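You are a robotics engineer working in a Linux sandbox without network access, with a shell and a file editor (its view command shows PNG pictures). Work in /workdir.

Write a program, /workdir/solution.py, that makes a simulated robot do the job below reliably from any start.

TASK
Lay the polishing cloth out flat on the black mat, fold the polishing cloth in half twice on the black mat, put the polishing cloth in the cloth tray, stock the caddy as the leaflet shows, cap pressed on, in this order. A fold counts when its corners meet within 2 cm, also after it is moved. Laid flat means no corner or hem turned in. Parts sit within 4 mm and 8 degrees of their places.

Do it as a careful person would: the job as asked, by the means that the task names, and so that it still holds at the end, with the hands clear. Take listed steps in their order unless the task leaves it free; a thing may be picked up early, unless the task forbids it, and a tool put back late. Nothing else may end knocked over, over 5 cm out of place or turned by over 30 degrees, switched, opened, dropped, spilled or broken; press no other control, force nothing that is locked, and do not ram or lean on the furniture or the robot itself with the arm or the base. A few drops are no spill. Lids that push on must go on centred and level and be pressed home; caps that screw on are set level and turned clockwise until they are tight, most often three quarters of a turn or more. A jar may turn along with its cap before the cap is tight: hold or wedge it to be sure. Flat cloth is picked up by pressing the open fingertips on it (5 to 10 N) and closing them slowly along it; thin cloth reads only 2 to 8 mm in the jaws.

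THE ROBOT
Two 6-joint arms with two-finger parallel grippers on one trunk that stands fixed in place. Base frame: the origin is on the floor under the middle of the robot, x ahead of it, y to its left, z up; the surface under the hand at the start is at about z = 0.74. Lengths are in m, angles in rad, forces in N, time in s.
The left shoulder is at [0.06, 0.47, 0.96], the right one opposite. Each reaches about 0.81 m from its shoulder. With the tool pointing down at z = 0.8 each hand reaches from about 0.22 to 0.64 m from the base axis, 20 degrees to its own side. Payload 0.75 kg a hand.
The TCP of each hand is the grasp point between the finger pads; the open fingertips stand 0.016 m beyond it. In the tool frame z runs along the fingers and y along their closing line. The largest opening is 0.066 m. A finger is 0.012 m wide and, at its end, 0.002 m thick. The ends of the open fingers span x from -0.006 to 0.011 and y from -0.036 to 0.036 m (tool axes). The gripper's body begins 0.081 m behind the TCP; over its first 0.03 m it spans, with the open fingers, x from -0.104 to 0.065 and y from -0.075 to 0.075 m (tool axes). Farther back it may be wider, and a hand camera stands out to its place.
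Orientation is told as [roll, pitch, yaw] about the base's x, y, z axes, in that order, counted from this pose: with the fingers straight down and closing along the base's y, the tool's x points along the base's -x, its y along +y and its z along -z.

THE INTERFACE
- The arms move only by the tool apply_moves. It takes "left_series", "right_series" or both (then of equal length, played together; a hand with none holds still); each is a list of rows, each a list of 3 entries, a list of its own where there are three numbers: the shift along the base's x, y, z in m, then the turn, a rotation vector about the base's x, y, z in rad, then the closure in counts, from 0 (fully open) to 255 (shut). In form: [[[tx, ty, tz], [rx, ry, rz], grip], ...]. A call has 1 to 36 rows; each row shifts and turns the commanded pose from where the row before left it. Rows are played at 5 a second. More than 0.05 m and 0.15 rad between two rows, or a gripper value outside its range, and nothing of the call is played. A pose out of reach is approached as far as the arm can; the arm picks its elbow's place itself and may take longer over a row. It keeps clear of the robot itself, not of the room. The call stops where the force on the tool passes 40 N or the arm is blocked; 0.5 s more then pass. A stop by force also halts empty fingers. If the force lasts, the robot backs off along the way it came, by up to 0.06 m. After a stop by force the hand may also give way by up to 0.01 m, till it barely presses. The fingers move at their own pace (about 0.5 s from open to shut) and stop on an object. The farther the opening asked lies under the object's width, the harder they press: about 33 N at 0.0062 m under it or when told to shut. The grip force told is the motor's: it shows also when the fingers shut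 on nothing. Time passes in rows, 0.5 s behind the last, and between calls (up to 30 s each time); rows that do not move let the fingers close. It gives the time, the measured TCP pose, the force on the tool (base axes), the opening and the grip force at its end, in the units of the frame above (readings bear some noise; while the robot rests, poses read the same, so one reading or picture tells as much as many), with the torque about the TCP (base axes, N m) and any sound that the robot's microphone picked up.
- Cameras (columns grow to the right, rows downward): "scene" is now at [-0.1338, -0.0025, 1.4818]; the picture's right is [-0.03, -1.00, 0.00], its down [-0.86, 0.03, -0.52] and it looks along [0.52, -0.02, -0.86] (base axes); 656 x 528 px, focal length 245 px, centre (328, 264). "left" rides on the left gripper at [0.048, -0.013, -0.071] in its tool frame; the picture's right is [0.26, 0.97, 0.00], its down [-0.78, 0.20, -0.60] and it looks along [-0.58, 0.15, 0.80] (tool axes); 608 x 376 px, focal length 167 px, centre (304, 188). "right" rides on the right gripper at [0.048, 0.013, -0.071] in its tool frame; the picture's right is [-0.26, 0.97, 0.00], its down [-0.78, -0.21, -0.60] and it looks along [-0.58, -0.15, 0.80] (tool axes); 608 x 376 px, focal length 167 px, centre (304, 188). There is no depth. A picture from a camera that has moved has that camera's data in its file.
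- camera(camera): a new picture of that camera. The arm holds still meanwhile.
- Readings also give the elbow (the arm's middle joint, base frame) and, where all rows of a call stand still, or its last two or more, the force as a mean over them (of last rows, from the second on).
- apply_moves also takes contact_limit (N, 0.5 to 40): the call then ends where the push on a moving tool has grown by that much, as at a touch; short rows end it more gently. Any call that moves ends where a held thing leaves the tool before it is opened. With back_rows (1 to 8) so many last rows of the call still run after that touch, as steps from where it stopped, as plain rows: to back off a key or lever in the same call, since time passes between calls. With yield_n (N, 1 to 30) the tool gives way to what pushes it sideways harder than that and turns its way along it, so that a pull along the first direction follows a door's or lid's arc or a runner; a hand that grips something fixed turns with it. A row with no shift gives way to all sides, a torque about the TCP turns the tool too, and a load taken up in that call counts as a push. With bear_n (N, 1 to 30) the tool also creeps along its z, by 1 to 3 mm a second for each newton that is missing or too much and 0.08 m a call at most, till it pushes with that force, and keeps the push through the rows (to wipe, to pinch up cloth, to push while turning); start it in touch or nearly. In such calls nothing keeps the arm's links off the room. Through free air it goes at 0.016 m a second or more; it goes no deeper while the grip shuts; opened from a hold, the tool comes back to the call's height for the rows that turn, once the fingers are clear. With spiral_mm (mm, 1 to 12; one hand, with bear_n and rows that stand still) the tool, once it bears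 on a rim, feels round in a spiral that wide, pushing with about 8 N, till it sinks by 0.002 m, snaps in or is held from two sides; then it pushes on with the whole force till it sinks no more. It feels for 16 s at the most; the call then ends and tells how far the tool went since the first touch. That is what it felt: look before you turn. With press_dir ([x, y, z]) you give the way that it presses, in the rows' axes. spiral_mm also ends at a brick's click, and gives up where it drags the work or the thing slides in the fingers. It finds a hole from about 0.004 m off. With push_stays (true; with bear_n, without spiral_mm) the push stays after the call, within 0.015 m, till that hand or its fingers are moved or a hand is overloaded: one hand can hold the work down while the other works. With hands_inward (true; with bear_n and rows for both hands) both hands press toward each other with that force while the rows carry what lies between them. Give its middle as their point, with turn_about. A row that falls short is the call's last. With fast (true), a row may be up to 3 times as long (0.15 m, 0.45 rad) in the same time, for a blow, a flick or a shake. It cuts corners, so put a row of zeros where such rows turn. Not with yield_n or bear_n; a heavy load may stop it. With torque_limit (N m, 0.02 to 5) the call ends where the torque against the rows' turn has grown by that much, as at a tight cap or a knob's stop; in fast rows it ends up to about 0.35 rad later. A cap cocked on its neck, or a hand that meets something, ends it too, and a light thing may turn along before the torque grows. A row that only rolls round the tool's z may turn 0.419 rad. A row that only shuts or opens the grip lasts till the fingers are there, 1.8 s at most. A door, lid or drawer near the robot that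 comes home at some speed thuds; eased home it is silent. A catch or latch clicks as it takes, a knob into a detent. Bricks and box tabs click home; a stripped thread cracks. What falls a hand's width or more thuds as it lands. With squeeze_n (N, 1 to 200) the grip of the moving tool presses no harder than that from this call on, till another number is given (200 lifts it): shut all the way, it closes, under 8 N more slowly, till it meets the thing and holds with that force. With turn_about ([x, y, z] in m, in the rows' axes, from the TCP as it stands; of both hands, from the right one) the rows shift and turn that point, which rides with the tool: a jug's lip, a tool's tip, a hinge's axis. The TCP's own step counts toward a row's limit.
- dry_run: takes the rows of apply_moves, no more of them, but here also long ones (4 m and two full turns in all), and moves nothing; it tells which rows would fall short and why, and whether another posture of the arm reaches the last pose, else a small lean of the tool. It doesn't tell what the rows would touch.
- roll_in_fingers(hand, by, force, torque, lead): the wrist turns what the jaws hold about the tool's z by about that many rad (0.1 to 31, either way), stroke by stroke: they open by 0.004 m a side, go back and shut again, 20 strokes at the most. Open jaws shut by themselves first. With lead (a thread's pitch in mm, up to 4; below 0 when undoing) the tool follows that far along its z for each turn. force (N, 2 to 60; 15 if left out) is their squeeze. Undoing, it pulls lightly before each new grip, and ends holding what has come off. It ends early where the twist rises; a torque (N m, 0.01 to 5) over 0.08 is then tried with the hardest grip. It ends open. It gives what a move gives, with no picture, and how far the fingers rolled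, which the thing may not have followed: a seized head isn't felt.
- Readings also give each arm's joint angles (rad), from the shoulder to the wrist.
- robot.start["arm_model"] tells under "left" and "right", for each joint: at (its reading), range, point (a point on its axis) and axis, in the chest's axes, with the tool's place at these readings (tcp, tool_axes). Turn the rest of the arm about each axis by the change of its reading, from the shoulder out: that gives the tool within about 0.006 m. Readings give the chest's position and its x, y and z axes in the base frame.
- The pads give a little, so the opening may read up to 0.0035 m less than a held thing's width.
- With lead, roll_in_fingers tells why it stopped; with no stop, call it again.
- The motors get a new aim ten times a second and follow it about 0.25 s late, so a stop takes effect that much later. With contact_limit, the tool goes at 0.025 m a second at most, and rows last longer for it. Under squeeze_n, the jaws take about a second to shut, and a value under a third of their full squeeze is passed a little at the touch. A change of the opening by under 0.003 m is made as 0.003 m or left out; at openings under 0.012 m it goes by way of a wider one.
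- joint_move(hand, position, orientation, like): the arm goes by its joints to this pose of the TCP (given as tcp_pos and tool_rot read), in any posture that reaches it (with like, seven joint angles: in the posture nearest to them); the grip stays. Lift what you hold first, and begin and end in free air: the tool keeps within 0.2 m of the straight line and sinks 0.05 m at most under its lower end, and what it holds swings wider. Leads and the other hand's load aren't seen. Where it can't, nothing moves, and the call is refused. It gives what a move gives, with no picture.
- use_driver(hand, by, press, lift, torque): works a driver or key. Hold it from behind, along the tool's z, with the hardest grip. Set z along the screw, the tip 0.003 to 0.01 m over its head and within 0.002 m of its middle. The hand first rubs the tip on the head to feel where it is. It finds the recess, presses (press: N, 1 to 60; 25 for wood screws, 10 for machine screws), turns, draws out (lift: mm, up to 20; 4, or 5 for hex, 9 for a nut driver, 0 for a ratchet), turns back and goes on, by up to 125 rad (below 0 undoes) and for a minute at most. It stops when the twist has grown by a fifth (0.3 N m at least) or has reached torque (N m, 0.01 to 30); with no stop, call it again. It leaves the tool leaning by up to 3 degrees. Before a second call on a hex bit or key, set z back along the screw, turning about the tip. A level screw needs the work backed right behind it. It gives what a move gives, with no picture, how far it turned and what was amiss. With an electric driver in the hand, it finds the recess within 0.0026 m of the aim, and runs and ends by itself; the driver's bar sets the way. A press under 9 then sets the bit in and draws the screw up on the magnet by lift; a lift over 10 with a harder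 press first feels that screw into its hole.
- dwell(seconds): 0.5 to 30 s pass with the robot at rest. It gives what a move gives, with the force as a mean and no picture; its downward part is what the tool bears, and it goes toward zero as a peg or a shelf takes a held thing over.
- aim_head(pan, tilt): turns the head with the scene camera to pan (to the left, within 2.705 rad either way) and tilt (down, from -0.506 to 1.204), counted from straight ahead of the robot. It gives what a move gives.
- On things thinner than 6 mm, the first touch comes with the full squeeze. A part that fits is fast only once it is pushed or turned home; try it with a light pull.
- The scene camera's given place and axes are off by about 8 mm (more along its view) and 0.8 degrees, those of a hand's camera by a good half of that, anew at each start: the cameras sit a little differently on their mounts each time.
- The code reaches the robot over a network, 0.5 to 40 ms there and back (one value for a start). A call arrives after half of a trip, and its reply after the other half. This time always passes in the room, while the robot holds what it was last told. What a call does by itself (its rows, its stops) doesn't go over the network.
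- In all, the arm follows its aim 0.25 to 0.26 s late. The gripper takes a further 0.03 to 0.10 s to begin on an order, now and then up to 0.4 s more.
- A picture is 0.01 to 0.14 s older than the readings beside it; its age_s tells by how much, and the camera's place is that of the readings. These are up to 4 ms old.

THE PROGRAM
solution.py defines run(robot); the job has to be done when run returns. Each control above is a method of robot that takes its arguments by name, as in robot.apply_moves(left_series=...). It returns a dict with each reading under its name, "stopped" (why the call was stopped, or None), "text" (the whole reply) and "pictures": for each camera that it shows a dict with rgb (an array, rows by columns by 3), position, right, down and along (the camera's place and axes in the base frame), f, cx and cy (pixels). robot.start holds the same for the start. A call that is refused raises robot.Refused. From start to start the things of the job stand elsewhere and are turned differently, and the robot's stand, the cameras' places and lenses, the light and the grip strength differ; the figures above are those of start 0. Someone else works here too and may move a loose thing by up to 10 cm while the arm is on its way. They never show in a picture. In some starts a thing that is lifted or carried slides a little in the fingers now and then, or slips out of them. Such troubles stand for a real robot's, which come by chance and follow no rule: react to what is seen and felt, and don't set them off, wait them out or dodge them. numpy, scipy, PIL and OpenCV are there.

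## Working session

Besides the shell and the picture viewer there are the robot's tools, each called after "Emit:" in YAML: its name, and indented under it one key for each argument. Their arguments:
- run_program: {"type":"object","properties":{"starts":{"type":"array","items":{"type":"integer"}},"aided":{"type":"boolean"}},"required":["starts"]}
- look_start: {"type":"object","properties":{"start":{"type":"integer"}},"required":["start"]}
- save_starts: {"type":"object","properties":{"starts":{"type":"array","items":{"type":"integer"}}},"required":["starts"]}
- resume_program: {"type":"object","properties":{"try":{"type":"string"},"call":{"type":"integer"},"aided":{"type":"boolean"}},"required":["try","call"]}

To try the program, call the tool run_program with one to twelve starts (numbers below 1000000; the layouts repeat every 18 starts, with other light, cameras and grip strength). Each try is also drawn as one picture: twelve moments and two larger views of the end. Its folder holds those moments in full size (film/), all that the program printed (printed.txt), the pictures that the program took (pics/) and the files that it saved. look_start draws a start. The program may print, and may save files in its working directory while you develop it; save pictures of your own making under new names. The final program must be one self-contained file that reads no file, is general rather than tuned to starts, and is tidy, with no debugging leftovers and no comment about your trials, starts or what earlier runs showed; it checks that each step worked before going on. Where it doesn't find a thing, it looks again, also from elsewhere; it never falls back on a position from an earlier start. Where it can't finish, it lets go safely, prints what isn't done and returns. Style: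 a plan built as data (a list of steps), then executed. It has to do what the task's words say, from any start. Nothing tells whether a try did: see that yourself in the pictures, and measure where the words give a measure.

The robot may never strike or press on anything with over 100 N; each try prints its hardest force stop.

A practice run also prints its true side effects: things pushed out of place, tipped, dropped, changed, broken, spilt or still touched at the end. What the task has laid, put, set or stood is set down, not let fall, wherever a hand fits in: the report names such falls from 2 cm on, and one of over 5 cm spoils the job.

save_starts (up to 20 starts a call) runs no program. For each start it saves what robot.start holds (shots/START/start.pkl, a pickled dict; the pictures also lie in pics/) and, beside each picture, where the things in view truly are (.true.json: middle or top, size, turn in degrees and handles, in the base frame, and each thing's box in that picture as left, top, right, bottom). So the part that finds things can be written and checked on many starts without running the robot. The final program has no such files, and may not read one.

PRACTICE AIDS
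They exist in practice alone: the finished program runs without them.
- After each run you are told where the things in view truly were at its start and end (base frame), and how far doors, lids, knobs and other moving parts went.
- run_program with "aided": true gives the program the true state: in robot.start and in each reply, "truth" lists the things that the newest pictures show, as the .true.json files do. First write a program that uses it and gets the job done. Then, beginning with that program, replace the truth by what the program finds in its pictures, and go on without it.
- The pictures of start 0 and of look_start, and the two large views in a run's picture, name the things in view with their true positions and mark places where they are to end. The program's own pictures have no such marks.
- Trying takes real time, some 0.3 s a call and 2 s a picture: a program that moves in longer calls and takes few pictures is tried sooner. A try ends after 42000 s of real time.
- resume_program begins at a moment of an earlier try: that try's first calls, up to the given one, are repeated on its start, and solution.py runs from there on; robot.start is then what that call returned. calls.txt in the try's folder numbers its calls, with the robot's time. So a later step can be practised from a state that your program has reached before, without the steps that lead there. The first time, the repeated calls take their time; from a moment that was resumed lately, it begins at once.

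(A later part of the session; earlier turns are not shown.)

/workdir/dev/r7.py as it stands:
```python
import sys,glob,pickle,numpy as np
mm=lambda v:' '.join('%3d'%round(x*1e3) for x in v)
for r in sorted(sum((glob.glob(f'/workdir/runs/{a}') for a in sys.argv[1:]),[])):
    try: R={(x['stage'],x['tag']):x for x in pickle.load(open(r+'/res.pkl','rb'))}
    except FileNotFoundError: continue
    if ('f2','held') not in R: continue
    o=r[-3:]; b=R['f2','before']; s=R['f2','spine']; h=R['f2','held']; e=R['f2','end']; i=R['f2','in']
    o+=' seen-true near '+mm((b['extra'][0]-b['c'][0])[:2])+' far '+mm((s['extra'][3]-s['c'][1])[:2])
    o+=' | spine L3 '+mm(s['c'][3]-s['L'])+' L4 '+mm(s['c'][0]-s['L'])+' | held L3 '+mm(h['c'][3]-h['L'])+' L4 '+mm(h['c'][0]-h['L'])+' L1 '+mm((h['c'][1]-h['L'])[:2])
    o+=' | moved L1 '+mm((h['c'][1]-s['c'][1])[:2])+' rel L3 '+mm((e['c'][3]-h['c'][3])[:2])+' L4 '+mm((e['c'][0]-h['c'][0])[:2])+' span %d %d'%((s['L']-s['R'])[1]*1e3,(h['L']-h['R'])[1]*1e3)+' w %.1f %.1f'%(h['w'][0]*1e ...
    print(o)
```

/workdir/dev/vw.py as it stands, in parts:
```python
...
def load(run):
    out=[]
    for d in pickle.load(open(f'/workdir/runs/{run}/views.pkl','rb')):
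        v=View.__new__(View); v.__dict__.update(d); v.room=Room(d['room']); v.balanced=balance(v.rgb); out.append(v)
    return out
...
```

Emit:
run_program:
  starts: [442,443,444,445,446,447,448,449,450,451,452,455]
  aided: true

```text
start 442: the program ran to its end; ended at 346 s after 246 calls; force stops 0; side effects: none; picture: runs/110_start442/film.png
truly, at the start (base frame, m): polishing cloth middle [0.418, 0.292, 0.743], its own corners [[0.298, 0.476, 0.741], [0.238, 0.181, 0.741], [0.534, 0.117, 0.744], [0.588, 0.389, 0.744]], 100% lying open; black mat top [0.455, -0.05, 0.742], turned -90.0 degrees; cloth tray top [0.408, -0.408, 0.744], turned -95.0 degrees; cleaning caddy middle [0.598, 0.298, 0.756], turned 126.0 degrees; dropper bottle middle [0.617, -0.411, 0.78], turned 164.0 degrees; dust blower middle [0.481, -0.591, 0.797], turned -20.0 degrees; swab tube middle [0.666, -0.576, 0.78], turned 98.0 degrees; dropper cap middle [0.685, -0.323, 0.75], turned 83.0 degrees; cloth tray middle [0.408, -0.408, 0.752], turned -95.0 degrees
truly, at the end (base frame, m): polishing cloth middle [0.394, -0.415, 0.751], its own corners [[0.467, -0.347, 0.75], [0.445, -0.327, 0.745], [0.455, -0.339, 0.747], [0.459, -0.337, 0.748]], 25% lying open; black mat top [0.455, -0.05, 0.742], turned -90.0 degrees; cloth tray top [0.408, -0.408, 0.744], turned -95.0 degrees; cleaning caddy middle [0.598, 0.298, 0.756], turned 126.0 degrees; dropper bottle middle [0.617, -0.411, 0.78], turned 164.0 degrees; dust blower middle [0.481, -0.591, 0.797], turned -20.0 degrees; swab tube middle [0.666, -0.576, 0.78], turned 98.0 degrees; dropper cap middle [0.685, -0.323, 0.75], turned 83.0 degrees; cloth tray middle [0.408, -0.408, 0.752], turned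 -95.0 degrees
V0 | r299/302 | flat4 | turn@136 4,4 | t-1/8 | s0.0 | f2@222 x 3 4 8 y 4 9 0 W14 | w3.1 | tray@246 x 10 14 22 y -12 -10 -20 W30 | []

start 443: the program ran to its end; ended at 387 s after 268 calls; force stops 0; side effects: none; picture: runs/110_start443/film.png
truly, at the start (base frame, m): polishing cloth middle [0.35, 0.292, 0.74], its own corners [[0.216, 0.469, 0.741], [0.188, 0.169, 0.713], [0.475, 0.123, 0.742], [0.516, 0.422, 0.741]], 100% lying open; black mat top [0.455, -0.1, 0.742], turned -90.0 degrees; cloth tray top [0.373, -0.461, 0.744], turned -88.0 degrees; cleaning caddy middle [0.615, 0.242, 0.756], turned -178.0 degrees; dropper bottle middle [0.527, -0.577, 0.78], turned 100.0 degrees; dust blower middle [0.695, -0.478, 0.797], turned -38.0 degrees; swab tube middle [0.597, -0.456, 0.78], turned -54.0 degrees; dropper cap middle [0.632, -0.402, 0.75], turned -170.0 degrees; cloth tray middle [0.373, -0.461, 0.752], turned -88.0 degrees
truly, at the end (base frame, m): polishing cloth middle [0.369, -0.427, 0.753], its own corners [[0.461, -0.413, 0.745], [0.341, -0.3, 0.743], [0.347, -0.303, 0.745], [0.428, -0.389, 0.758]], 32% lying open; black mat top [0.455, -0.1, 0.742], turned -90.0 degrees; cloth tray top [0.373, -0.461, 0.744], turned -88.0 degrees; cleaning caddy middle [0.615, 0.242, 0.756], turned -178.0 degrees; dropper bottle middle [0.527, -0.577, 0.78], turned 100.0 degrees; dust blower middle [0.695, -0.478, 0.797], turned -38.0 degrees; swab tube middle [0.597, -0.456, 0.78], turned -54.0 degrees; dropper cap middle [0.632, -0.402, 0.75], turned -170.0 degrees; cloth tray middle [0.373, -0.461, 0.752], turned -88.0 degrees
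Could not put the cloth in the tray: the cloth's corners do not meet.
V1 | r303/304 | flat5 | turn@161 4,2 | t-3/7 | s0.0 | f2@245 x 2 1 9 y -1 5 -1 W10 | w2.1 | FAIL@266 | tray x 6 88 121 y -3 -88 -112 W165

start 444: the program ran to its end; ended at 412 s after 290 calls; force stops 0; side effects: none; picture: runs/110_start444/film.png
truly, at the start (base frame, m): polishing cloth middle [0.349, 0.283, 0.74], its own corners [[0.189, 0.424, 0.716], [0.208, 0.123, 0.741], [0.51, 0.147, 0.742], [0.481, 0.448, 0.741]], 100% lying open; black mat top [0.455, -0.1, 0.742], turned -90.0 degrees; cloth tray top [0.368, -0.452, 0.744], turned -88.0 degrees; cleaning caddy middle [0.593, 0.322, 0.756], turned -171.0 degrees; dropper bottle middle [0.646, -0.459, 0.78], turned 123.0 degrees; dust blower middle [0.528, -0.578, 0.797], turned 176.0 degrees; swab tube middle [0.45, -0.627, 0.78], turned -31.0 degrees; cloth tray middle [0.368, -0.452, 0.752], turned -88.0 degrees
truly, at the end (base frame, m): polishing cloth middle [0.364, -0.451, 0.75], its own corners [[0.455, -0.399, 0.745], [0.421, -0.368, 0.745], [0.425, -0.371, 0.747], [0.431, -0.376, 0.749]], 28% lying open; black mat top [0.455, -0.1, 0.742], turned -90.0 degrees; cloth tray top [0.368, -0.452, 0.744], turned -88.0 degrees; cleaning caddy middle [0.593, 0.322, 0.756], turned -171.0 degrees; dropper bottle middle [0.646, -0.459, 0.78], turned 123.0 degrees; dust blower middle [0.528, -0.578, 0.797], turned 176.0 degrees; swab tube middle [0.45, -0.627, 0.78], turned -31.0 degrees; dropper cap middle [0.686, -0.524, 0.75], turned -96.0 degrees; cloth tray middle [0.368, -0.452, 0.752], turned -88.0 degrees
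V1 | r298/303 | r298/301 | r297/304 | r302/307 | flat8 | turn@182 4,4 | t-4/8 | s0.0 | f2@266 x 3 5 15 y 0 0 -4 W16 | w2.3 | tray@290 x 4 10 34 y -3 -8 -31 W46 | []

start 445: the program ran to its end; ended at 428 s after 335 calls; force stops 0; side effects: none; picture: runs/110_start445/film.png
truly, at the start (base frame, m): polishing cloth middle [0.355, 0.367, 0.74], its own corners [[0.24, 0.557, 0.741], [0.191, 0.264, 0.702], [0.462, 0.185, 0.742], [0.533, 0.479, 0.741]], 100% lying open; black mat top [0.455, -0.05, 0.742], turned -90.0 degrees; cloth tray top [0.408, -0.308, 0.745], turned 87.0 degrees; cleaning caddy middle [0.537, 0.284, 0.756], turned -101.0 degrees; dropper bottle middle [0.512, -0.464, 0.78], turned 158.0 degrees; dust blower middle [0.656, -0.552, 0.797], turned 6.0 degrees; swab tube middle [0.441, -0.505, 0.78], turned -87.0 degrees; dropper cap middle [0.684, -0.435, 0.75], turned 91.0 degrees; cloth tray middle [0.408, -0.308, 0.753], turned 87.0 degrees
truly, at the end (base frame, m): polishing cloth middle [0.405, -0.025, 0.744], its own corners [[0.24, 0.022, 0.743], [0.538, 0.068, 0.743], [0.542, 0.066, 0.746], [0.244, 0.02, 0.745]], 52% lying open; black mat top [0.455, -0.05, 0.742], turned -90.0 degrees; cloth tray top [0.408, -0.308, 0.745], turned 87.0 degrees; cleaning caddy middle [0.581, 0.274, 0.756], turned -102.0 degrees; dropper bottle middle [0.512, -0.464, 0.78], turned 158.0 degrees; dust blower middle [0.656, -0.552, 0.797], turned 6.0 degrees; swab tube middle [0.441, -0.505, 0.78], turned -87.0 degrees; dropper cap middle [0.684, -0.435, 0.75], turned 91.0 degrees; cloth tray middle [0.408, -0.308, 0.753], turned 87.0 degrees
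Could not fold the cloth in half again: the fingers did not get both layers of the halved cloth.
V1 | r302/303 | flat4 | turn@154 5,5 | t-2/9 | s1.0 | t-4/9 | s1.0 | t-4/8 | s1.0 | t-3/8 | s1.0 | FAIL@330 | f2 x 4 -293 -297 y -2 -52 -50 W305

start 446: the program ran to its end; ended at 361 s after 261 calls; force stops 0; side effects: none; picture: runs/110_start446/film.png
truly, at the start (base frame, m): polishing cloth middle [0.339, 0.299, 0.74], its own corners [[0.195, 0.463, 0.726], [0.191, 0.161, 0.712], [0.479, 0.142, 0.745], [0.492, 0.444, 0.741]], 100% lying open; black mat top [0.455, -0.05, 0.742], turned -90.0 degrees; cloth tray top [0.373, -0.397, 0.744], turned -94.0 degrees; cleaning caddy middle [0.558, 0.228, 0.757], turned 66.0 degrees; dropper bottle middle [0.442, -0.601, 0.78], turned -68.0 degrees; dust blower middle [0.59, -0.461, 0.797], turned 141.0 degrees; swab tube middle [0.623, -0.374, 0.78], turned 97.0 degrees; dropper cap middle [0.529, -0.528, 0.75], turned -117.0 degrees; cloth tray middle [0.373, -0.397, 0.752], turned -94.0 degrees
truly, at the end (base frame, m): polishing cloth middle [0.363, -0.386, 0.752], its own corners [[0.459, -0.37, 0.745], [0.364, -0.281, 0.783], [0.381, -0.288, 0.778], [0.417, -0.318, 0.751]], 29% lying open; black mat top [0.455, -0.05, 0.742], turned -90.0 degrees; cloth tray top [0.373, -0.397, 0.744], turned -94.0 degrees; cleaning caddy middle [0.555, 0.267, 0.756], turned 65.0 degrees; dropper bottle middle [0.442, -0.601, 0.78], turned -68.0 degrees; dust blower middle [0.59, -0.461, 0.797], turned 141.0 degrees; swab tube middle [0.623, -0.374, 0.78], turned 97.0 degrees; dropper cap middle [0.529, -0.528, 0.75], turned -117.0 degrees; cloth tray middle [0.373, -0.397, 0.752], turned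 -94.0 degrees
Could not put the cloth in the tray: the cloth's corners do not meet.
V0 | r300/303 | flat4 | turn@153 3,4 | t2/7 | s0.0 | f2@237 x 2 10 32 y -3 -11 -41 W52 | w2.3 | FAIL@259 | tray x 17 53 94 y -7 -38 -90 W136

start 447: the program ran to its end; ended at 329 s after 244 calls; force stops 0; side effects: none; picture: runs/110_start447/film.png
truly, at the start (base frame, m): polishing cloth middle [0.346, 0.282, 0.74], its own corners [[0.213, 0.46, 0.741], [0.192, 0.161, 0.704], [0.47, 0.111, 0.744], [0.513, 0.411, 0.741]], 100% lying open; black mat top [0.455, -0.05, 0.742], turned -90.0 degrees; cloth tray top [0.393, -0.436, 0.744], turned -88.0 degrees; cleaning caddy middle [0.597, 0.25, 0.756], turned 102.0 degrees; dropper bottle middle [0.652, -0.333, 0.78], turned -154.0 degrees; dust blower middle [0.711, -0.5, 0.797], turned -66.0 degrees; swab tube middle [0.629, -0.405, 0.78], turned 26.0 degrees; dropper cap middle [0.553, -0.335, 0.75], turned 77.0 degrees; cloth tray middle [0.393, -0.436, 0.752], turned -88.0 degrees
truly, at the end (base frame, m): polishing cloth middle [0.385, -0.45, 0.75], its own corners [[0.446, -0.367, 0.75], [0.444, -0.368, 0.745], [0.449, -0.369, 0.747], [0.442, -0.367, 0.749]], 26% lying open; black mat top [0.455, -0.05, 0.742], turned -90.0 degrees; cloth tray top [0.393, -0.436, 0.744], turned -88.0 degrees; cleaning caddy middle [0.597, 0.25, 0.756], turned 102.0 degrees; dropper bottle middle [0.652, -0.333, 0.78], turned -154.0 degrees; dust blower middle [0.711, -0.5, 0.797], turned -66.0 degrees; swab tube middle [0.629, -0.405, 0.78], turned 26.0 degrees; dropper cap middle [0.553, -0.335, 0.75], turned 77.0 degrees; cloth tray middle [0.393, -0.436, 0.752], turned -88.0 degrees
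V0 | r301/303 | flat4 | turn@135 4,4 | t-1/8 | s0.0 | f2@221 x 3 -4 2 y 1 4 0 W8 | w2.8 | tray@244 x 5 -2 2 y -1 1 1 W8 | []

start 448: the program ran to its end; ended at 351 s after 257 calls; force stops 0; side effects: none; picture: runs/110_start448/film.png
truly, at the start (base frame, m): polishing cloth middle [0.349, 0.298, 0.741], its own corners [[0.213, 0.473, 0.741], [0.188, 0.173, 0.714], [0.477, 0.131, 0.744], [0.514, 0.428, 0.741]], 100% lying open; black mat top [0.455, -0.05, 0.742], turned -90.0 degrees; cloth tray top [0.378, -0.414, 0.744], turned -90.0 degrees; cleaning caddy middle [0.566, 0.367, 0.756], turned -122.0 degrees; dropper bottle middle [0.564, -0.343, 0.78], turned -120.0 degrees; dust blower middle [0.555, -0.435, 0.797], turned -102.0 degrees; swab tube middle [0.662, -0.397, 0.78], turned -64.0 degrees; dropper cap middle [0.672, -0.5, 0.75], turned 95.0 degrees; cloth tray middle [0.378, -0.414, 0.752], turned -90.0 degrees
truly, at the end (base frame, m): polishing cloth middle [0.373, -0.411, 0.749], its own corners [[0.438, -0.329, 0.751], [0.429, -0.326, 0.745], [0.438, -0.337, 0.747], [0.437, -0.333, 0.749]], 26% lying open; black mat top [0.455, -0.05, 0.742], turned -90.0 degrees; cloth tray top [0.378, -0.414, 0.744], turned -90.0 degrees; cleaning caddy middle [0.566, 0.367, 0.756], turned -122.0 degrees; dropper bottle middle [0.564, -0.343, 0.78], turned -120.0 degrees; dust blower middle [0.555, -0.435, 0.797], turned -102.0 degrees; swab tube middle [0.662, -0.397, 0.78], turned -64.0 degrees; dropper cap middle [0.672, -0.5, 0.75], turned 95.0 degrees; cloth tray middle [0.378, -0.414, 0.752], turned -90.0 degrees
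V1 | r296/305 | r303/305 | flat5 | turn@148 4,4 | t2/9 | s0.0 | f2@233 x 3 2 6 y 1 4 2 W10 | w2.8 | tray@257 x 9 8 9 y -11 -7 -3 W14 | []

start 449: the program ran to its end; ended at 423 s after 297 calls; force stops 0; side effects: none; picture: runs/110_start449/film.png
truly, at the start (base frame, m): polishing cloth middle [0.363, 0.294, 0.754], its own corners [[0.311, 0.366, 0.741], [0.277, 0.201, 0.745], [0.458, 0.208, 0.755], [0.456, 0.375, 0.741]], 37% lying open; black mat top [0.455, -0.05, 0.742], turned -90.0 degrees; cloth tray top [0.405, -0.427, 0.744], turned -105.0 degrees; cleaning caddy middle [0.559, 0.204, 0.757], turned 107.0 degrees; dropper bottle middle [0.753, -0.406, 0.78], turned -103.0 degrees; dust blower middle [0.599, -0.289, 0.797], turned 49.0 degrees; swab tube middle [0.665, -0.5, 0.78], turned 71.0 degrees; dropper cap middle [0.749, -0.347, 0.75], turned 21.0 degrees; cloth tray middle [0.405, -0.427, 0.752], turned -105.0 degrees
truly, at the end (base frame, m): polishing cloth middle [0.387, -0.436, 0.751], its own corners [[0.482, -0.39, 0.748], [0.464, -0.384, 0.745], [0.471, -0.381, 0.748], [0.478, -0.387, 0.748]], 26% lying open; black mat top [0.455, -0.05, 0.742], turned -90.0 degrees; cloth tray top [0.405, -0.427, 0.744], turned -105.0 degrees; cleaning caddy middle [0.557, 0.259, 0.756], turned 105.0 degrees; dropper bottle middle [0.753, -0.406, 0.78], turned -103.0 degrees; dust blower middle [0.599, -0.289, 0.797], turned 49.0 degrees; swab tube middle [0.665, -0.5, 0.78], turned 71.0 degrees; dropper cap middle [0.749, -0.347, 0.75], turned 21.0 degrees; cloth tray middle [0.405, -0.427, 0.752], turned -105.0 degrees
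V0 | r295/296 | r303/298 | r303/300 | flat7 | turn@189 4,9 | t-0/10 | s0.0 | f2@272 x 2 8 12 y 9 9 4 W14 | w3.0 | tray@297 x 7 14 18 y 3 -3 -6 W19 | []

start 450: the program ran to its end; ended at 432 s after 317 calls; force stops 0; side effects: none; picture: runs/110_start450/film.png
truly, at the start (base frame, m): polishing cloth middle [0.363, 0.294, 0.754], its own corners [[0.311, 0.366, 0.741], [0.277, 0.201, 0.745], [0.458, 0.208, 0.755], [0.456, 0.375, 0.741]], 37% lying open; black mat top [0.455, -0.05, 0.742], turned -90.0 degrees; cloth tray top [0.365, -0.395, 0.744], turned -90.0 degrees; cleaning caddy middle [0.516, 0.227, 0.757], turned -81.0 degrees; dropper bottle middle [0.533, -0.288, 0.78], turned 96.0 degrees; dust blower middle [0.644, -0.338, 0.797], turned 45.0 degrees; swab tube middle [0.545, -0.378, 0.78], turned -37.0 degrees; dropper cap middle [0.367, -0.574, 0.75], turned 5.0 degrees; cloth tray middle [0.365, -0.395, 0.752], turned -90.0 degrees
truly, at the end (base frame, m): polishing cloth middle [0.376, -0.401, 0.751], its own corners [[0.47, -0.359, 0.76], [0.46, -0.354, 0.745], [0.464, -0.362, 0.748], [0.468, -0.358, 0.751]], 26% lying open; black mat top [0.455, -0.05, 0.742], turned -90.0 degrees; cloth tray top [0.365, -0.395, 0.744], turned -90.0 degrees; cleaning caddy middle [0.512, 0.262, 0.756], turned -82.0 degrees; dropper bottle middle [0.533, -0.288, 0.78], turned 96.0 degrees; dust blower middle [0.644, -0.338, 0.797], turned 45.0 degrees; swab tube middle [0.545, -0.378, 0.78], turned -37.0 degrees; dropper cap middle [0.367, -0.574, 0.75], turned 5.0 degrees; cloth tray middle [0.365, -0.395, 0.752], turned -90.0 degrees
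V0 | r296/299 | r299/303 | flat5 | turn@165 7,6 | t-5/8 | s1.0 | t-2/10 | s0.0 | f2@293 x 4 3 13 y -2 5 1 W14 | w3.2 | tray@317 x 4 8 10 y -8 -4 -5 W19 | []

start 451: the program ran to its end; ended at 331 s after 245 calls; force stops 0; side effects: none; picture: runs/110_start451/film.png
truly, at the start (base frame, m): polishing cloth middle [0.363, 0.262, 0.742], its own corners [[0.219, 0.43, 0.741], [0.197, 0.129, 0.738], [0.5, 0.102, 0.744], [0.522, 0.401, 0.741]], 100% lying open; black mat top [0.455, -0.05, 0.742], turned -90.0 degrees; cloth tray top [0.397, -0.404, 0.744], turned -90.0 degrees; cleaning caddy middle [0.551, 0.267, 0.756], turned -114.0 degrees; dropper bottle middle [0.555, -0.472, 0.78], turned 18.0 degrees; dust blower middle [0.697, -0.512, 0.797], turned 58.0 degrees; swab tube middle [0.541, -0.601, 0.78], turned 134.0 degrees; dropper cap middle [0.569, -0.357, 0.75], turned -67.0 degrees; cloth tray middle [0.397, -0.404, 0.752], turned -90.0 degrees
truly, at the end (base frame, m): polishing cloth middle [0.396, -0.401, 0.749], its own corners [[0.471, -0.331, 0.75], [0.461, -0.323, 0.745], [0.468, -0.332, 0.747], [0.467, -0.328, 0.749]], 26% lying open; black mat top [0.455, -0.05, 0.742], turned -90.0 degrees; cloth tray top [0.397, -0.404, 0.744], turned -90.0 degrees; cleaning caddy middle [0.551, 0.267, 0.756], turned -114.0 degrees; dropper bottle middle [0.555, -0.472, 0.78], turned 18.0 degrees; dust blower middle [0.697, -0.512, 0.797], turned 58.0 degrees; swab tube middle [0.541, -0.601, 0.78], turned 134.0 degrees; dropper cap middle [0.569, -0.357, 0.75], turned -67.0 degrees; cloth tray middle [0.397, -0.404, 0.752], turned -90.0 degrees
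V1 | r304/302 | flat4 | turn@135 4,4 | t1/8 | s0.0 | f2@221 x 4 -1 9 y 0 6 -3 W13 | w3.0 | tray@245 x 7 6 10 y -9 -5 -8 W14 | []

start 452: the program ran to its end; ended at 780 s after 501 calls; force stops 0; side effects: none; picture: runs/110_start452/film.png
truly, at the start (base frame, m): polishing cloth middle [0.363, 0.294, 0.754], its own corners [[0.311, 0.366, 0.741], [0.277, 0.201, 0.745], [0.458, 0.208, 0.755], [0.456, 0.375, 0.741]], 37% lying open; black mat top [0.455, -0.05, 0.742], turned -90.0 degrees; cloth tray top [0.396, -0.436, 0.744], turned -90.0 degrees; cleaning caddy middle [0.557, 0.181, 0.757], turned -103.0 degrees; dropper bottle middle [0.67, -0.318, 0.78], turned 177.0 degrees; dust blower middle [0.609, -0.573, 0.797], turned 76.0 degrees; swab tube middle [0.404, -0.581, 0.78], turned -71.0 degrees; dropper cap middle [0.636, -0.372, 0.75], turned -178.0 degrees; cloth tray middle [0.396, -0.436, 0.752], turned -90.0 degrees
truly, at the end (base frame, m): polishing cloth middle [0.38, -0.438, 0.751], its own corners [[0.464, -0.381, 0.745], [0.425, -0.339, 0.745], [0.449, -0.358, 0.751], [0.431, -0.364, 0.75]], 28% lying open; black mat top [0.455, -0.05, 0.742], turned -90.0 degrees; cloth tray top [0.396, -0.436, 0.744], turned -90.0 degrees; cleaning caddy middle [0.554, 0.264, 0.756], turned -104.0 degrees; dropper bottle middle [0.67, -0.318, 0.78], turned 177.0 degrees; dust blower middle [0.609, -0.573, 0.797], turned 76.0 degrees; swab tube middle [0.404, -0.581, 0.78], turned -71.0 degrees; dropper cap middle [0.636, -0.372, 0.75], turned -178.0 degrees; cloth tray middle [0.396, -0.436, 0.752], turned -90.0 degrees
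Could not lay the cloth out flat: the cloth does not lie flat.
Could not put the cloth in the tray: the cloth's corners do not meet.
V0 | FAIL@187 | r292/299 | r301/296 | r301/300 | flat24 | turn@395 20,28 | t-11/4 | s0.0 | f2@477 x 23 2 27 y -17 -16 -24 W37 | w2.6 | FAIL@499 | tray x 24 6 39 y -19 -25 -42 W57

start 455: the program ran to its end; ended at 352 s after 253 calls; force stops 0; side effects: none; picture: runs/110_start455/film.png
truly, at the start (base frame, m): polishing cloth middle [0.409, 0.319, 0.741], its own corners [[0.254, 0.477, 0.741], [0.251, 0.175, 0.741], [0.555, 0.167, 0.742], [0.558, 0.467, 0.741]], 100% lying open; black mat top [0.455, -0.05, 0.742], turned -90.0 degrees; cloth tray top [0.38, -0.397, 0.744], turned -94.0 degrees; cleaning caddy middle [0.594, 0.324, 0.756], turned 98.0 degrees; dropper bottle middle [0.705, -0.269, 0.78], turned 14.0 degrees; dust blower middle [0.714, -0.375, 0.797], turned 174.0 degrees; swab tube middle [0.567, -0.531, 0.78], turned 108.0 degrees; dropper cap middle [0.612, -0.306, 0.75], turned 33.0 degrees; cloth tray middle [0.38, -0.397, 0.752], turned -94.0 degrees
truly, at the end (base frame, m): polishing cloth middle [0.374, -0.394, 0.75], its own corners [[0.449, -0.323, 0.75], [0.438, -0.32, 0.745], [0.442, -0.32, 0.747], [0.443, -0.317, 0.749]], 25% lying open; black mat top [0.455, -0.05, 0.742], turned -90.0 degrees; cloth tray top [0.38, -0.397, 0.744], turned -94.0 degrees; cleaning caddy middle [0.594, 0.324, 0.756], turned 98.0 degrees; dropper bottle middle [0.705, -0.269, 0.78], turned 14.0 degrees; dust blower middle [0.714, -0.375, 0.797], turned 174.0 degrees; swab tube middle [0.567, -0.531, 0.78], turned 108.0 degrees; dropper cap middle [0.612, -0.306, 0.75], turned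 33.0 degrees; cloth tray middle [0.38, -0.397, 0.752], turned -94.0 degrees
V1 | r292/304 | r301/304 | flat4 | turn@141 3,4 | t4/-0 | t0/6 | s0.0 | f2@229 x 2 1 9 y 4 13 6 W14 | w2.8 | tray@253 x 4 5 11 y 0 3 -3 W12 | []
```

```bash
cd /workdir; cat dev/tv.py dev/so.py dev/hd.py; python3 dev/r7.py '110_*'; ls runs/110_start443 runs/110_start443/pics | head -70; cat dev/dbg.py dev/xh.py
```

```text
# tv.py RUN stage[,stage] cols half [tag]: top views centred on the cloth at the recorded stage ends
import sys,glob,json,os,cv2,pickle,numpy as np
run,stages,cols,half=sys.argv[1],sys.argv[2].split(','),int(sys.argv[3]),float(sys.argv[4]); ims=[]; N=1900//cols
for st in stages:
  for r in sorted(glob.glob(f'/workdir/runs/{run}')):
    if not os.path.exists(r+'/res.pkl'): continue
    rec=[x for x in pickle.load(open(r+'/res.pkl','rb')) if x['stage']==st.split(':')[0] and x['tag']==(st+':end').split(':')[1]]
    if not rec: continue
    calls=[l.split() for l in open(r+'/calls.txt') if l.split() and l.split()[0].isdigit()]
    pics=sorted(glob.glob(r+'/pics/*.png'),key=lambda f:int(os.path.basename(f).split('_')[0]))
    n=sum(1 for c in calls if c[3].startswith('camera') and int(c[0])>rec[-1]['call']); f=pics[len(pics)-1-n]
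    j=json.load(open(f[:-4]+'.json')); im=cv2.imread(f)
    def top(c,half,N):
        X,Y=np.meshgrid(np.linspace(c[0]+half,c[0]-half,N),np.linspace(c[1]+half,c[1]-half,N),indexing='ij'); P=np.dstack([X,Y,X*0+.747])-j['position']
        c3=P@np.array([j['right'],j['down'],j['along']]).T
        return cv2.remap(im,(c3[...,:2]/c3[...,2:]*j['f']+[j['cx']-.5,j['cy']-.5]).astype(np.float32),None,cv2.INTER_CUBIC),X,Y
    o,X,Y=top(rec[-1]['c'].mean(0),.25,100); o=o.astype(float); m=(o[...,1]>.64*o[...,2])&(o[...,1]<1.08*o[...,2])&(o[...,0]<.47*o[...,1])&(o[...,2]>60)
    o=top((np.median(X[m]),np.median(Y[m])),half,N)[0]; cv2.putText(o,r[-3:]+' '+st,(4,14),0,.45,(0,0,255),2); ims.append(o)
while len(ims)%cols: ims.append(ims[0]*0)
cv2.imwrite('/workdir/v/a.png',np.vstack([np.hstack(ims[i:i+cols]) for i in range(0,len(ims),cols)]))
# offline scene views of runs
import sys,glob,os,json,pickle; sys.path.insert(0,'/workdir/dev')
import lib
from lib import *
np.set_printoptions(precision=3,suppress=True,linewidth=190)
lib.probe=lib.report=lambda *a:0; lib.note=lambda *a:0
def runs(pat): return sorted(sum((glob.glob(f'/workdir/runs/{a}') for a in pat.split(',')),[]))
class Run:
    def __init__(s,r):
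        s.r=r; s.name=r.split('/')[-1].replace('start',''); st=sorted(glob.glob(r+'/state*.pkl'),key=lambda f:int(f.split('state')[-1][:-4]))
        s.ok=bool(st)
        if not st: return
        room,se,arms,s.truth,_=pickle.load(open(st[-1],'rb'))
        class Rb: start=pickle.load(open('/workdir/shots/0/start.pkl','rb'))
        s.rig=Rig(Rb); s.rig.scene_error=se; s.room=Room(room)
        for h,a in s.rig.arms.items(): a.error,a.mount=arms[h][:2]
        s.pics=sorted(glob.glob(r+'/pics/*.png'),key=lambda f:int(os.path.basename(f).split('_')[0]))
        s.scenes=[f for f in s.pics if 'scene' in f and int(os.path.basename(f).split('_')[0])>5]
        s.calls=[l.split() for l in open(r+'/calls.txt') if l.split() and l.split()[0].isdigit()]
        s.res=pickle.load(open(r+'/res.pkl','rb')) if os.path.exists(r+'/res.pkl') else []
    def view(s,f):
        j=json.load(open(f[:-4]+'.json')); j['rgb']=cv2.imread(f)[...,::-1].copy(); name=f[:-4].split('_')[-1]; arm=s.rig.arms.get(name)
        if arm:
            axes=picture_axes(j)@arm.mount[1].T; e,arm.error=arm.error,NO_ERROR
            qs=[arm.inverse(j['position']-axes@arm.mount[0],axes,n) for n in (None,ROLLED_WRIST)]; arm.error=e
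            arm.joints=[q for q in (qs[::-1] if getattr(s,'rolled',0) else qs) if q is not None][0]
        return View(s.rig,arm,j)
    def at(s,rec,off=0): return s.pics[len(s.pics)-1-sum(1 for c in s.calls if c[3].startswith('camera') and int(c[0])>rec['call'])+off]
    def mine(s,p): return s.room.mat+(np.asarray(p)-s.truth['black mat*']['top'])@rot_z(s.room.mat_yaw).T
# hd.py RUN[,RUN] tag offset cols x0 x1 y0 y1 scale: picture `offset` after the probe's own, all probes of that tag
import sys,glob,os,cv2,pickle,numpy as np
run,tag,off=sys.argv[1:4]; cols,x0,x1,y0,y1=map(int,sys.argv[4:9]); sc=float(sys.argv[9]); ims=[]
for r in sorted(sum((glob.glob(f'/workdir/runs/{a}') for a in run.split(',')),[])):
    calls=[l.split() for l in open(r+'/calls.txt')]; pics=sorted(glob.glob(r+'/pics/*.png'),key=lambda f:int(os.path.basename(f).split('_')[0]))
    for x in pickle.load(open(r+'/res.pkl','rb')):
        if x['tag']!=tag: continue
        n=sum(1 for c in calls if c[3].startswith('camera') and int(c[0])>x['call']); f=pics[len(pics)-1-n+int(off)]; im=cv2.imread(f)
        if 'scene' not in f: im=im[::-1,::-1]
        im=cv2.resize(np.ascontiguousarray(im[y0:y1,x0:x1]),None,fx=sc,fy=sc,interpolation=cv2.INTER_CUBIC); im=(255*(im/255)**.7).astype(np.uint8)
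        cv2.putText(im,r[-3:]+' '+tag,(2,14),0,.45,(0,0,255),1); ims.append(im)
while len(ims)%cols: ims.append(ims[0]*0)
cv2.imwrite('/workdir/v/a.png',np.vstack([np.hstack(ims[i:i+cols]) for i in range(0,len(ims),cols)]))
442 seen-true near  -1  -2 far   4   2 | spine L3 -48  16  10 L4 -47  18   2 | held L3  37  28  10 L4  45  12   7 L1  38  26 | moved L1   3   1 rel L3   4   0 L4   0   7 span 98 97 w 2.0 2.4
443 seen-true near  -3  -2 far   1   0 | spine L3 -45  13   7 L4 -45  20  -2 | held L3  38  25   2 L4  43  21   7 L1  40  28 | moved L1   0   2 rel L3   4   3 L4   7   1 span 106 103 w 2.1 2.6
444 seen-true near  -2  -2 far   5  -2 | spine L3 -47  13   7 L4 -50  19  -3 | held L3  36  27   3 L4  20  21  39 L1  32  31 | moved L1  -1   3 rel L3   1   3 L4  27   5 span 105 104 w 2.7 2.0
446 seen-true near  -2  -1 far   3  -6 | spine L3 -47  17  -7 L4 -49  19  -8 | held L3  43  17   3 L4  37  17   6 L1  37  31 | moved L1  -1   0 rel L3   3   2 L4  31 -28 span 96 95 w 1.8 2.1
447 seen-true near   0   1 far   1   0 | spine L3 -46  14   7 L4 -46  25  -3 | held L3  35  24   4 L4  25  22  24 L1  41  27 | moved L1   1   3 rel L3   2   3 L4  18   1 span 98 98 w 2.2 2.0
448 seen-true near   0   0 far   6  -2 | spine L3 -45  16   7 L4 -48  21  -1 | held L3  35  23  11 L4  43  15  13 L1  35  28 | moved L1   2   1 rel L3  -2  10 L4  -6  16 span 103 103 w 2.1 2.1
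449 seen-true near  -1   3 far   4   8 | spine L3 -43  21  -5 L4 -50  16  -9 | held L3  42  19   3 L4  33  17   7 L1  38  20 | moved L1   1   2 rel L3   4   1 L4  17  -2 span 92 91 w 1.9 2.3
450 seen-true near  -2  -2 far   4  -1 | spine L3 -44  13   8 L4 -50  14   5 | held L3  33  22  12 L4  41  18  18 L1  33  26 | moved L1  -2  -3 rel L3   1   6 L4   3   6 span 97 96 w 2.2 2.8
451 seen-true near  -2  -1 far   2   1 | spine L3 -41  21   6 L4 -45  22  -3 | held L3  37  23  17 L4  50  13  13 L1  38  28 | moved L1   0   4 rel L3  -3  13 L4  -6  14 span 104 102 w 2.4 2.1
452 seen-true near  -1  -1 far  22 -23 | spine L3 -18  17  11 L4 -37  10   6 | held L3  11  14  16 L4  30  14  11 L1  14  46 | moved L1  -6  -1 rel L3  -1  18 L4   5  10 span 96 92 w 2.2 2.2
455 seen-true near  -1  -2 far   0   5 | spine L3 -45  16   8 L4 -45  21  -2 | held L3  37  23  11 L4  46  17  12 L1  39  23 | moved L1   1   1 rel L3  -2  13 L4  -3  12 span 105 103 w 2.4 2.4
runs/110_start443:
calls.txt
film
film.png
pics
printed.txt
res.pkl
solution.py
state106.pkl
state146.pkl
state161.pkl
state245.pkl
state37.pkl

runs/110_start443/pics:
000_left.json
000_left.png
000_right.json
000_right.png
000_scene.json
000_scene.png
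003_scene.json
003_scene.png
006_left.json
006_left.png
007_right.json
007_right.png
011_left.json
011_left.png
012_right.json
012_right.png
015_left.json
015_left.png
016_right.json
016_right.png
020_left.json
020_left.png
021_right.json
021_right.png
025_left.json
025_left.png
026_right.json
026_right.png
029_left.json
029_left.png
030_right.json
030_right.png
034_left.json
034_left.png
035_right.json
035_right.png
039_left.json
039_left.png
040_right.json
040_right.png
042_scene.json
042_scene.png
043_scene.json
043_scene.png
044_scene.json
044_scene.png
067_scene.json
067_scene.png
083_scene.json
083_scene.png
110_scene.json
110_scene.png
126_scene.json
126_scene.png
127_scene.json
import pickle, time, os
np.set_printoptions(precision=4, suppress=True, linewidth=170)
TRUTH = {}
NCALL = [0]
def note_truth(r):
    for t in r.get('truth') or []:
        TRUTH[t['name'] + ('*' if 'top' in t else '')] = t
class Spy:
    def __init__(self, robot):
        self.robot, self.start, self.Refused = robot, robot.start, robot.Refused
        note_truth(robot.start)
    def __getattr__(self, name):
        def f(**kw):
            r = getattr(self.robot, name)(**kw)
            NCALL[0] += 1
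            note_truth(r)
            for l in r.get('text', '').splitlines():
                if ('sound' in l or 'heard' in l or 'click' in l) and 'snap' not in l: print('   [call %d %s]' % (NCALL[0], l[:80]))
            if r.get('stopped') and 'left the tool' not in r['stopped']: print('   [call %d stopped: %s]' % (NCALL[0], str(r['stopped'])[:150]))
            return r
        return f
def mine(job, p):
    m = TRUTH['black mat*']['top']
    return job.room.mat + (np.asarray(p) - m) @ rot_z(job.room.mat_yaw).T
def cloth_truth(job, tag=''):
    t = TRUTH['polishing cloth']
    c = mine(job, t['own_corners'])
    print(tag, 'call', NCALL[0], 'open', t['lies_open'], 'top', t['top_z'], 'corners', np.round(c, 3).tolist(), 'clock %.0f' % (time.time() - T0))
    return c
def save_state(job):
    r = job.rig
    d = {k: v for k, v in vars(job).items() if k not in ('rig', 'room')}
    pickle.dump((job.room.numbers, r.scene_error, {h: (a.error, a.mount, a.lead, a.grip) for h, a in r.arms.items()}, TRUTH, NCALL[0]), open('state%d.pkl' % NCALL[0], 'wb'))
def load_state(robot, path):
    room, se, arms, tr, NCALL[0] = pickle.load(open(path, 'rb'))
    TRUTH.update(tr)
    rb = Spy(robot)
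    st = dict(pickle.load(open('/workdir/shots/0/start.pkl', 'rb')))
    real = rb.start
    rb.start = st
    job = Job(rb)
    job.room, job.rig.scene_error = Room(room), se
    for h, a in job.rig.arms.items():
        a.error, a.mount, a.lead, a.grip = arms[h]
        if 'left_width' in real: a.read(real)
    job.rig.call('dwell', seconds=0.5)
    return job
T0 = time.time()
def run(robot):
    import traceback
    try: main(robot)
    except Exception as e:
        print('ERR', repr(e), [f'{f.name}:{f.lineno}' for f in traceback.extract_tb(e.__traceback__)][1:])
def mm(v): return (np.asarray(v) * 1e3).round().astype(int).tolist()
def note(*a): print(' ', *a)
PEEK = [False]
def peek(rig):
    if PEEK[0]:
        rig.look(); print('   corners', [mm(np.array(c) - [0, 0, .742]) for c in TRUTH['polishing cloth']['own_corners']])
def variant():
    for i in range(100):
        try:
            os.close(os.open('/workdir/v/lock%d' % i, os.O_CREAT | os.O_EXCL)); return i
        except FileExistsError: pass
```

```bash
cd /workdir; python3 dev/tv.py '110_start44[234678]' f2,tray:picked,tray 6 0.13; python3 - <<'E'
import pickle,glob,numpy as np
for r in sorted(glob.glob('/workdir/runs/110_*')):
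    R={(x['stage'],x['tag']):x for x in pickle.load(open(r+'/res.pkl','rb'))}
    if ('tray','picked') not in R: continue
    a,b=R['f2','end'],R['tray','picked']; o=[1,2,3,0]
    print(r[-3:],'w%.1f'%(b['w'][1]*1e3),'moved by pick',((b['c']-a['c'])[o]*1e3).round().astype(int).tolist(), 'tip rel L1',((b['R']-a['c'][1])*1e3).round())
E
```

```text
442 w3.1 moved by pick [[-11, 2, 0], [-11, 1, 0], [-10, -1, 0], [-9, 2, -2]] tip rel L1 [ -56. -118.   11.]
443 w2.1 moved by pick [[5, -12, 0], [5, -12, 0], [6, -13, 0], [16, -22, -5]] tip rel L1 [ -51. -134.   10.]
444 w2.3 moved by pick [[1, -5, 0], [1, -5, 0], [3, -6, 0], [21, -25, -5]] tip rel L1 [ -39. -142.    8.]
446 w2.3 moved by pick [[-3, -8, 0], [-2, -7, 0], [2, -10, 0], [11, -22, 0]] tip rel L1 [ -50. -140.    8.]
447 w2.8 moved by pick [[-8, -7, 0], [-8, -7, 0], [-8, -8, 0], [-9, -6, 1]] tip rel L1 [ -62. -127.    8.]
448 w2.8 moved by pick [[-16, -1, 0], [-15, -1, 0], [-15, -2, 0], [-18, 0, -2]] tip rel L1 [ -47. -139.   10.]
449 w3.0 moved by pick [[-1, -1, 0], [0, -1, 0], [1, -1, -1], [2, 0, -1]] tip rel L1 [ -57. -106.   11.]
450 w3.2 moved by pick [[28, -18, 0], [27, -19, 0], [30, -19, -2], [26, -18, -1]] tip rel L1 [ -46. -124.   10.]
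451 w3.0 moved by pick [[-12, 1, 0], [-12, 1, 0], [-9, -2, 0], [-12, 3, 0]] tip rel L1 [ -42. -138.   13.]
452 w2.6 moved by pick [[-10, -6, 0], [-7, -5, -1], [-8, -7, 1], [-7, -6, -1]] tip rel L1 [ -19. -152.    9.]
455 w2.8 moved by pick [[-22, 0, 0], [-23, 1, -1], [-24, 0, 0], [-27, 3, -1]] tip rel L1 [ -47. -136.    9.]
```

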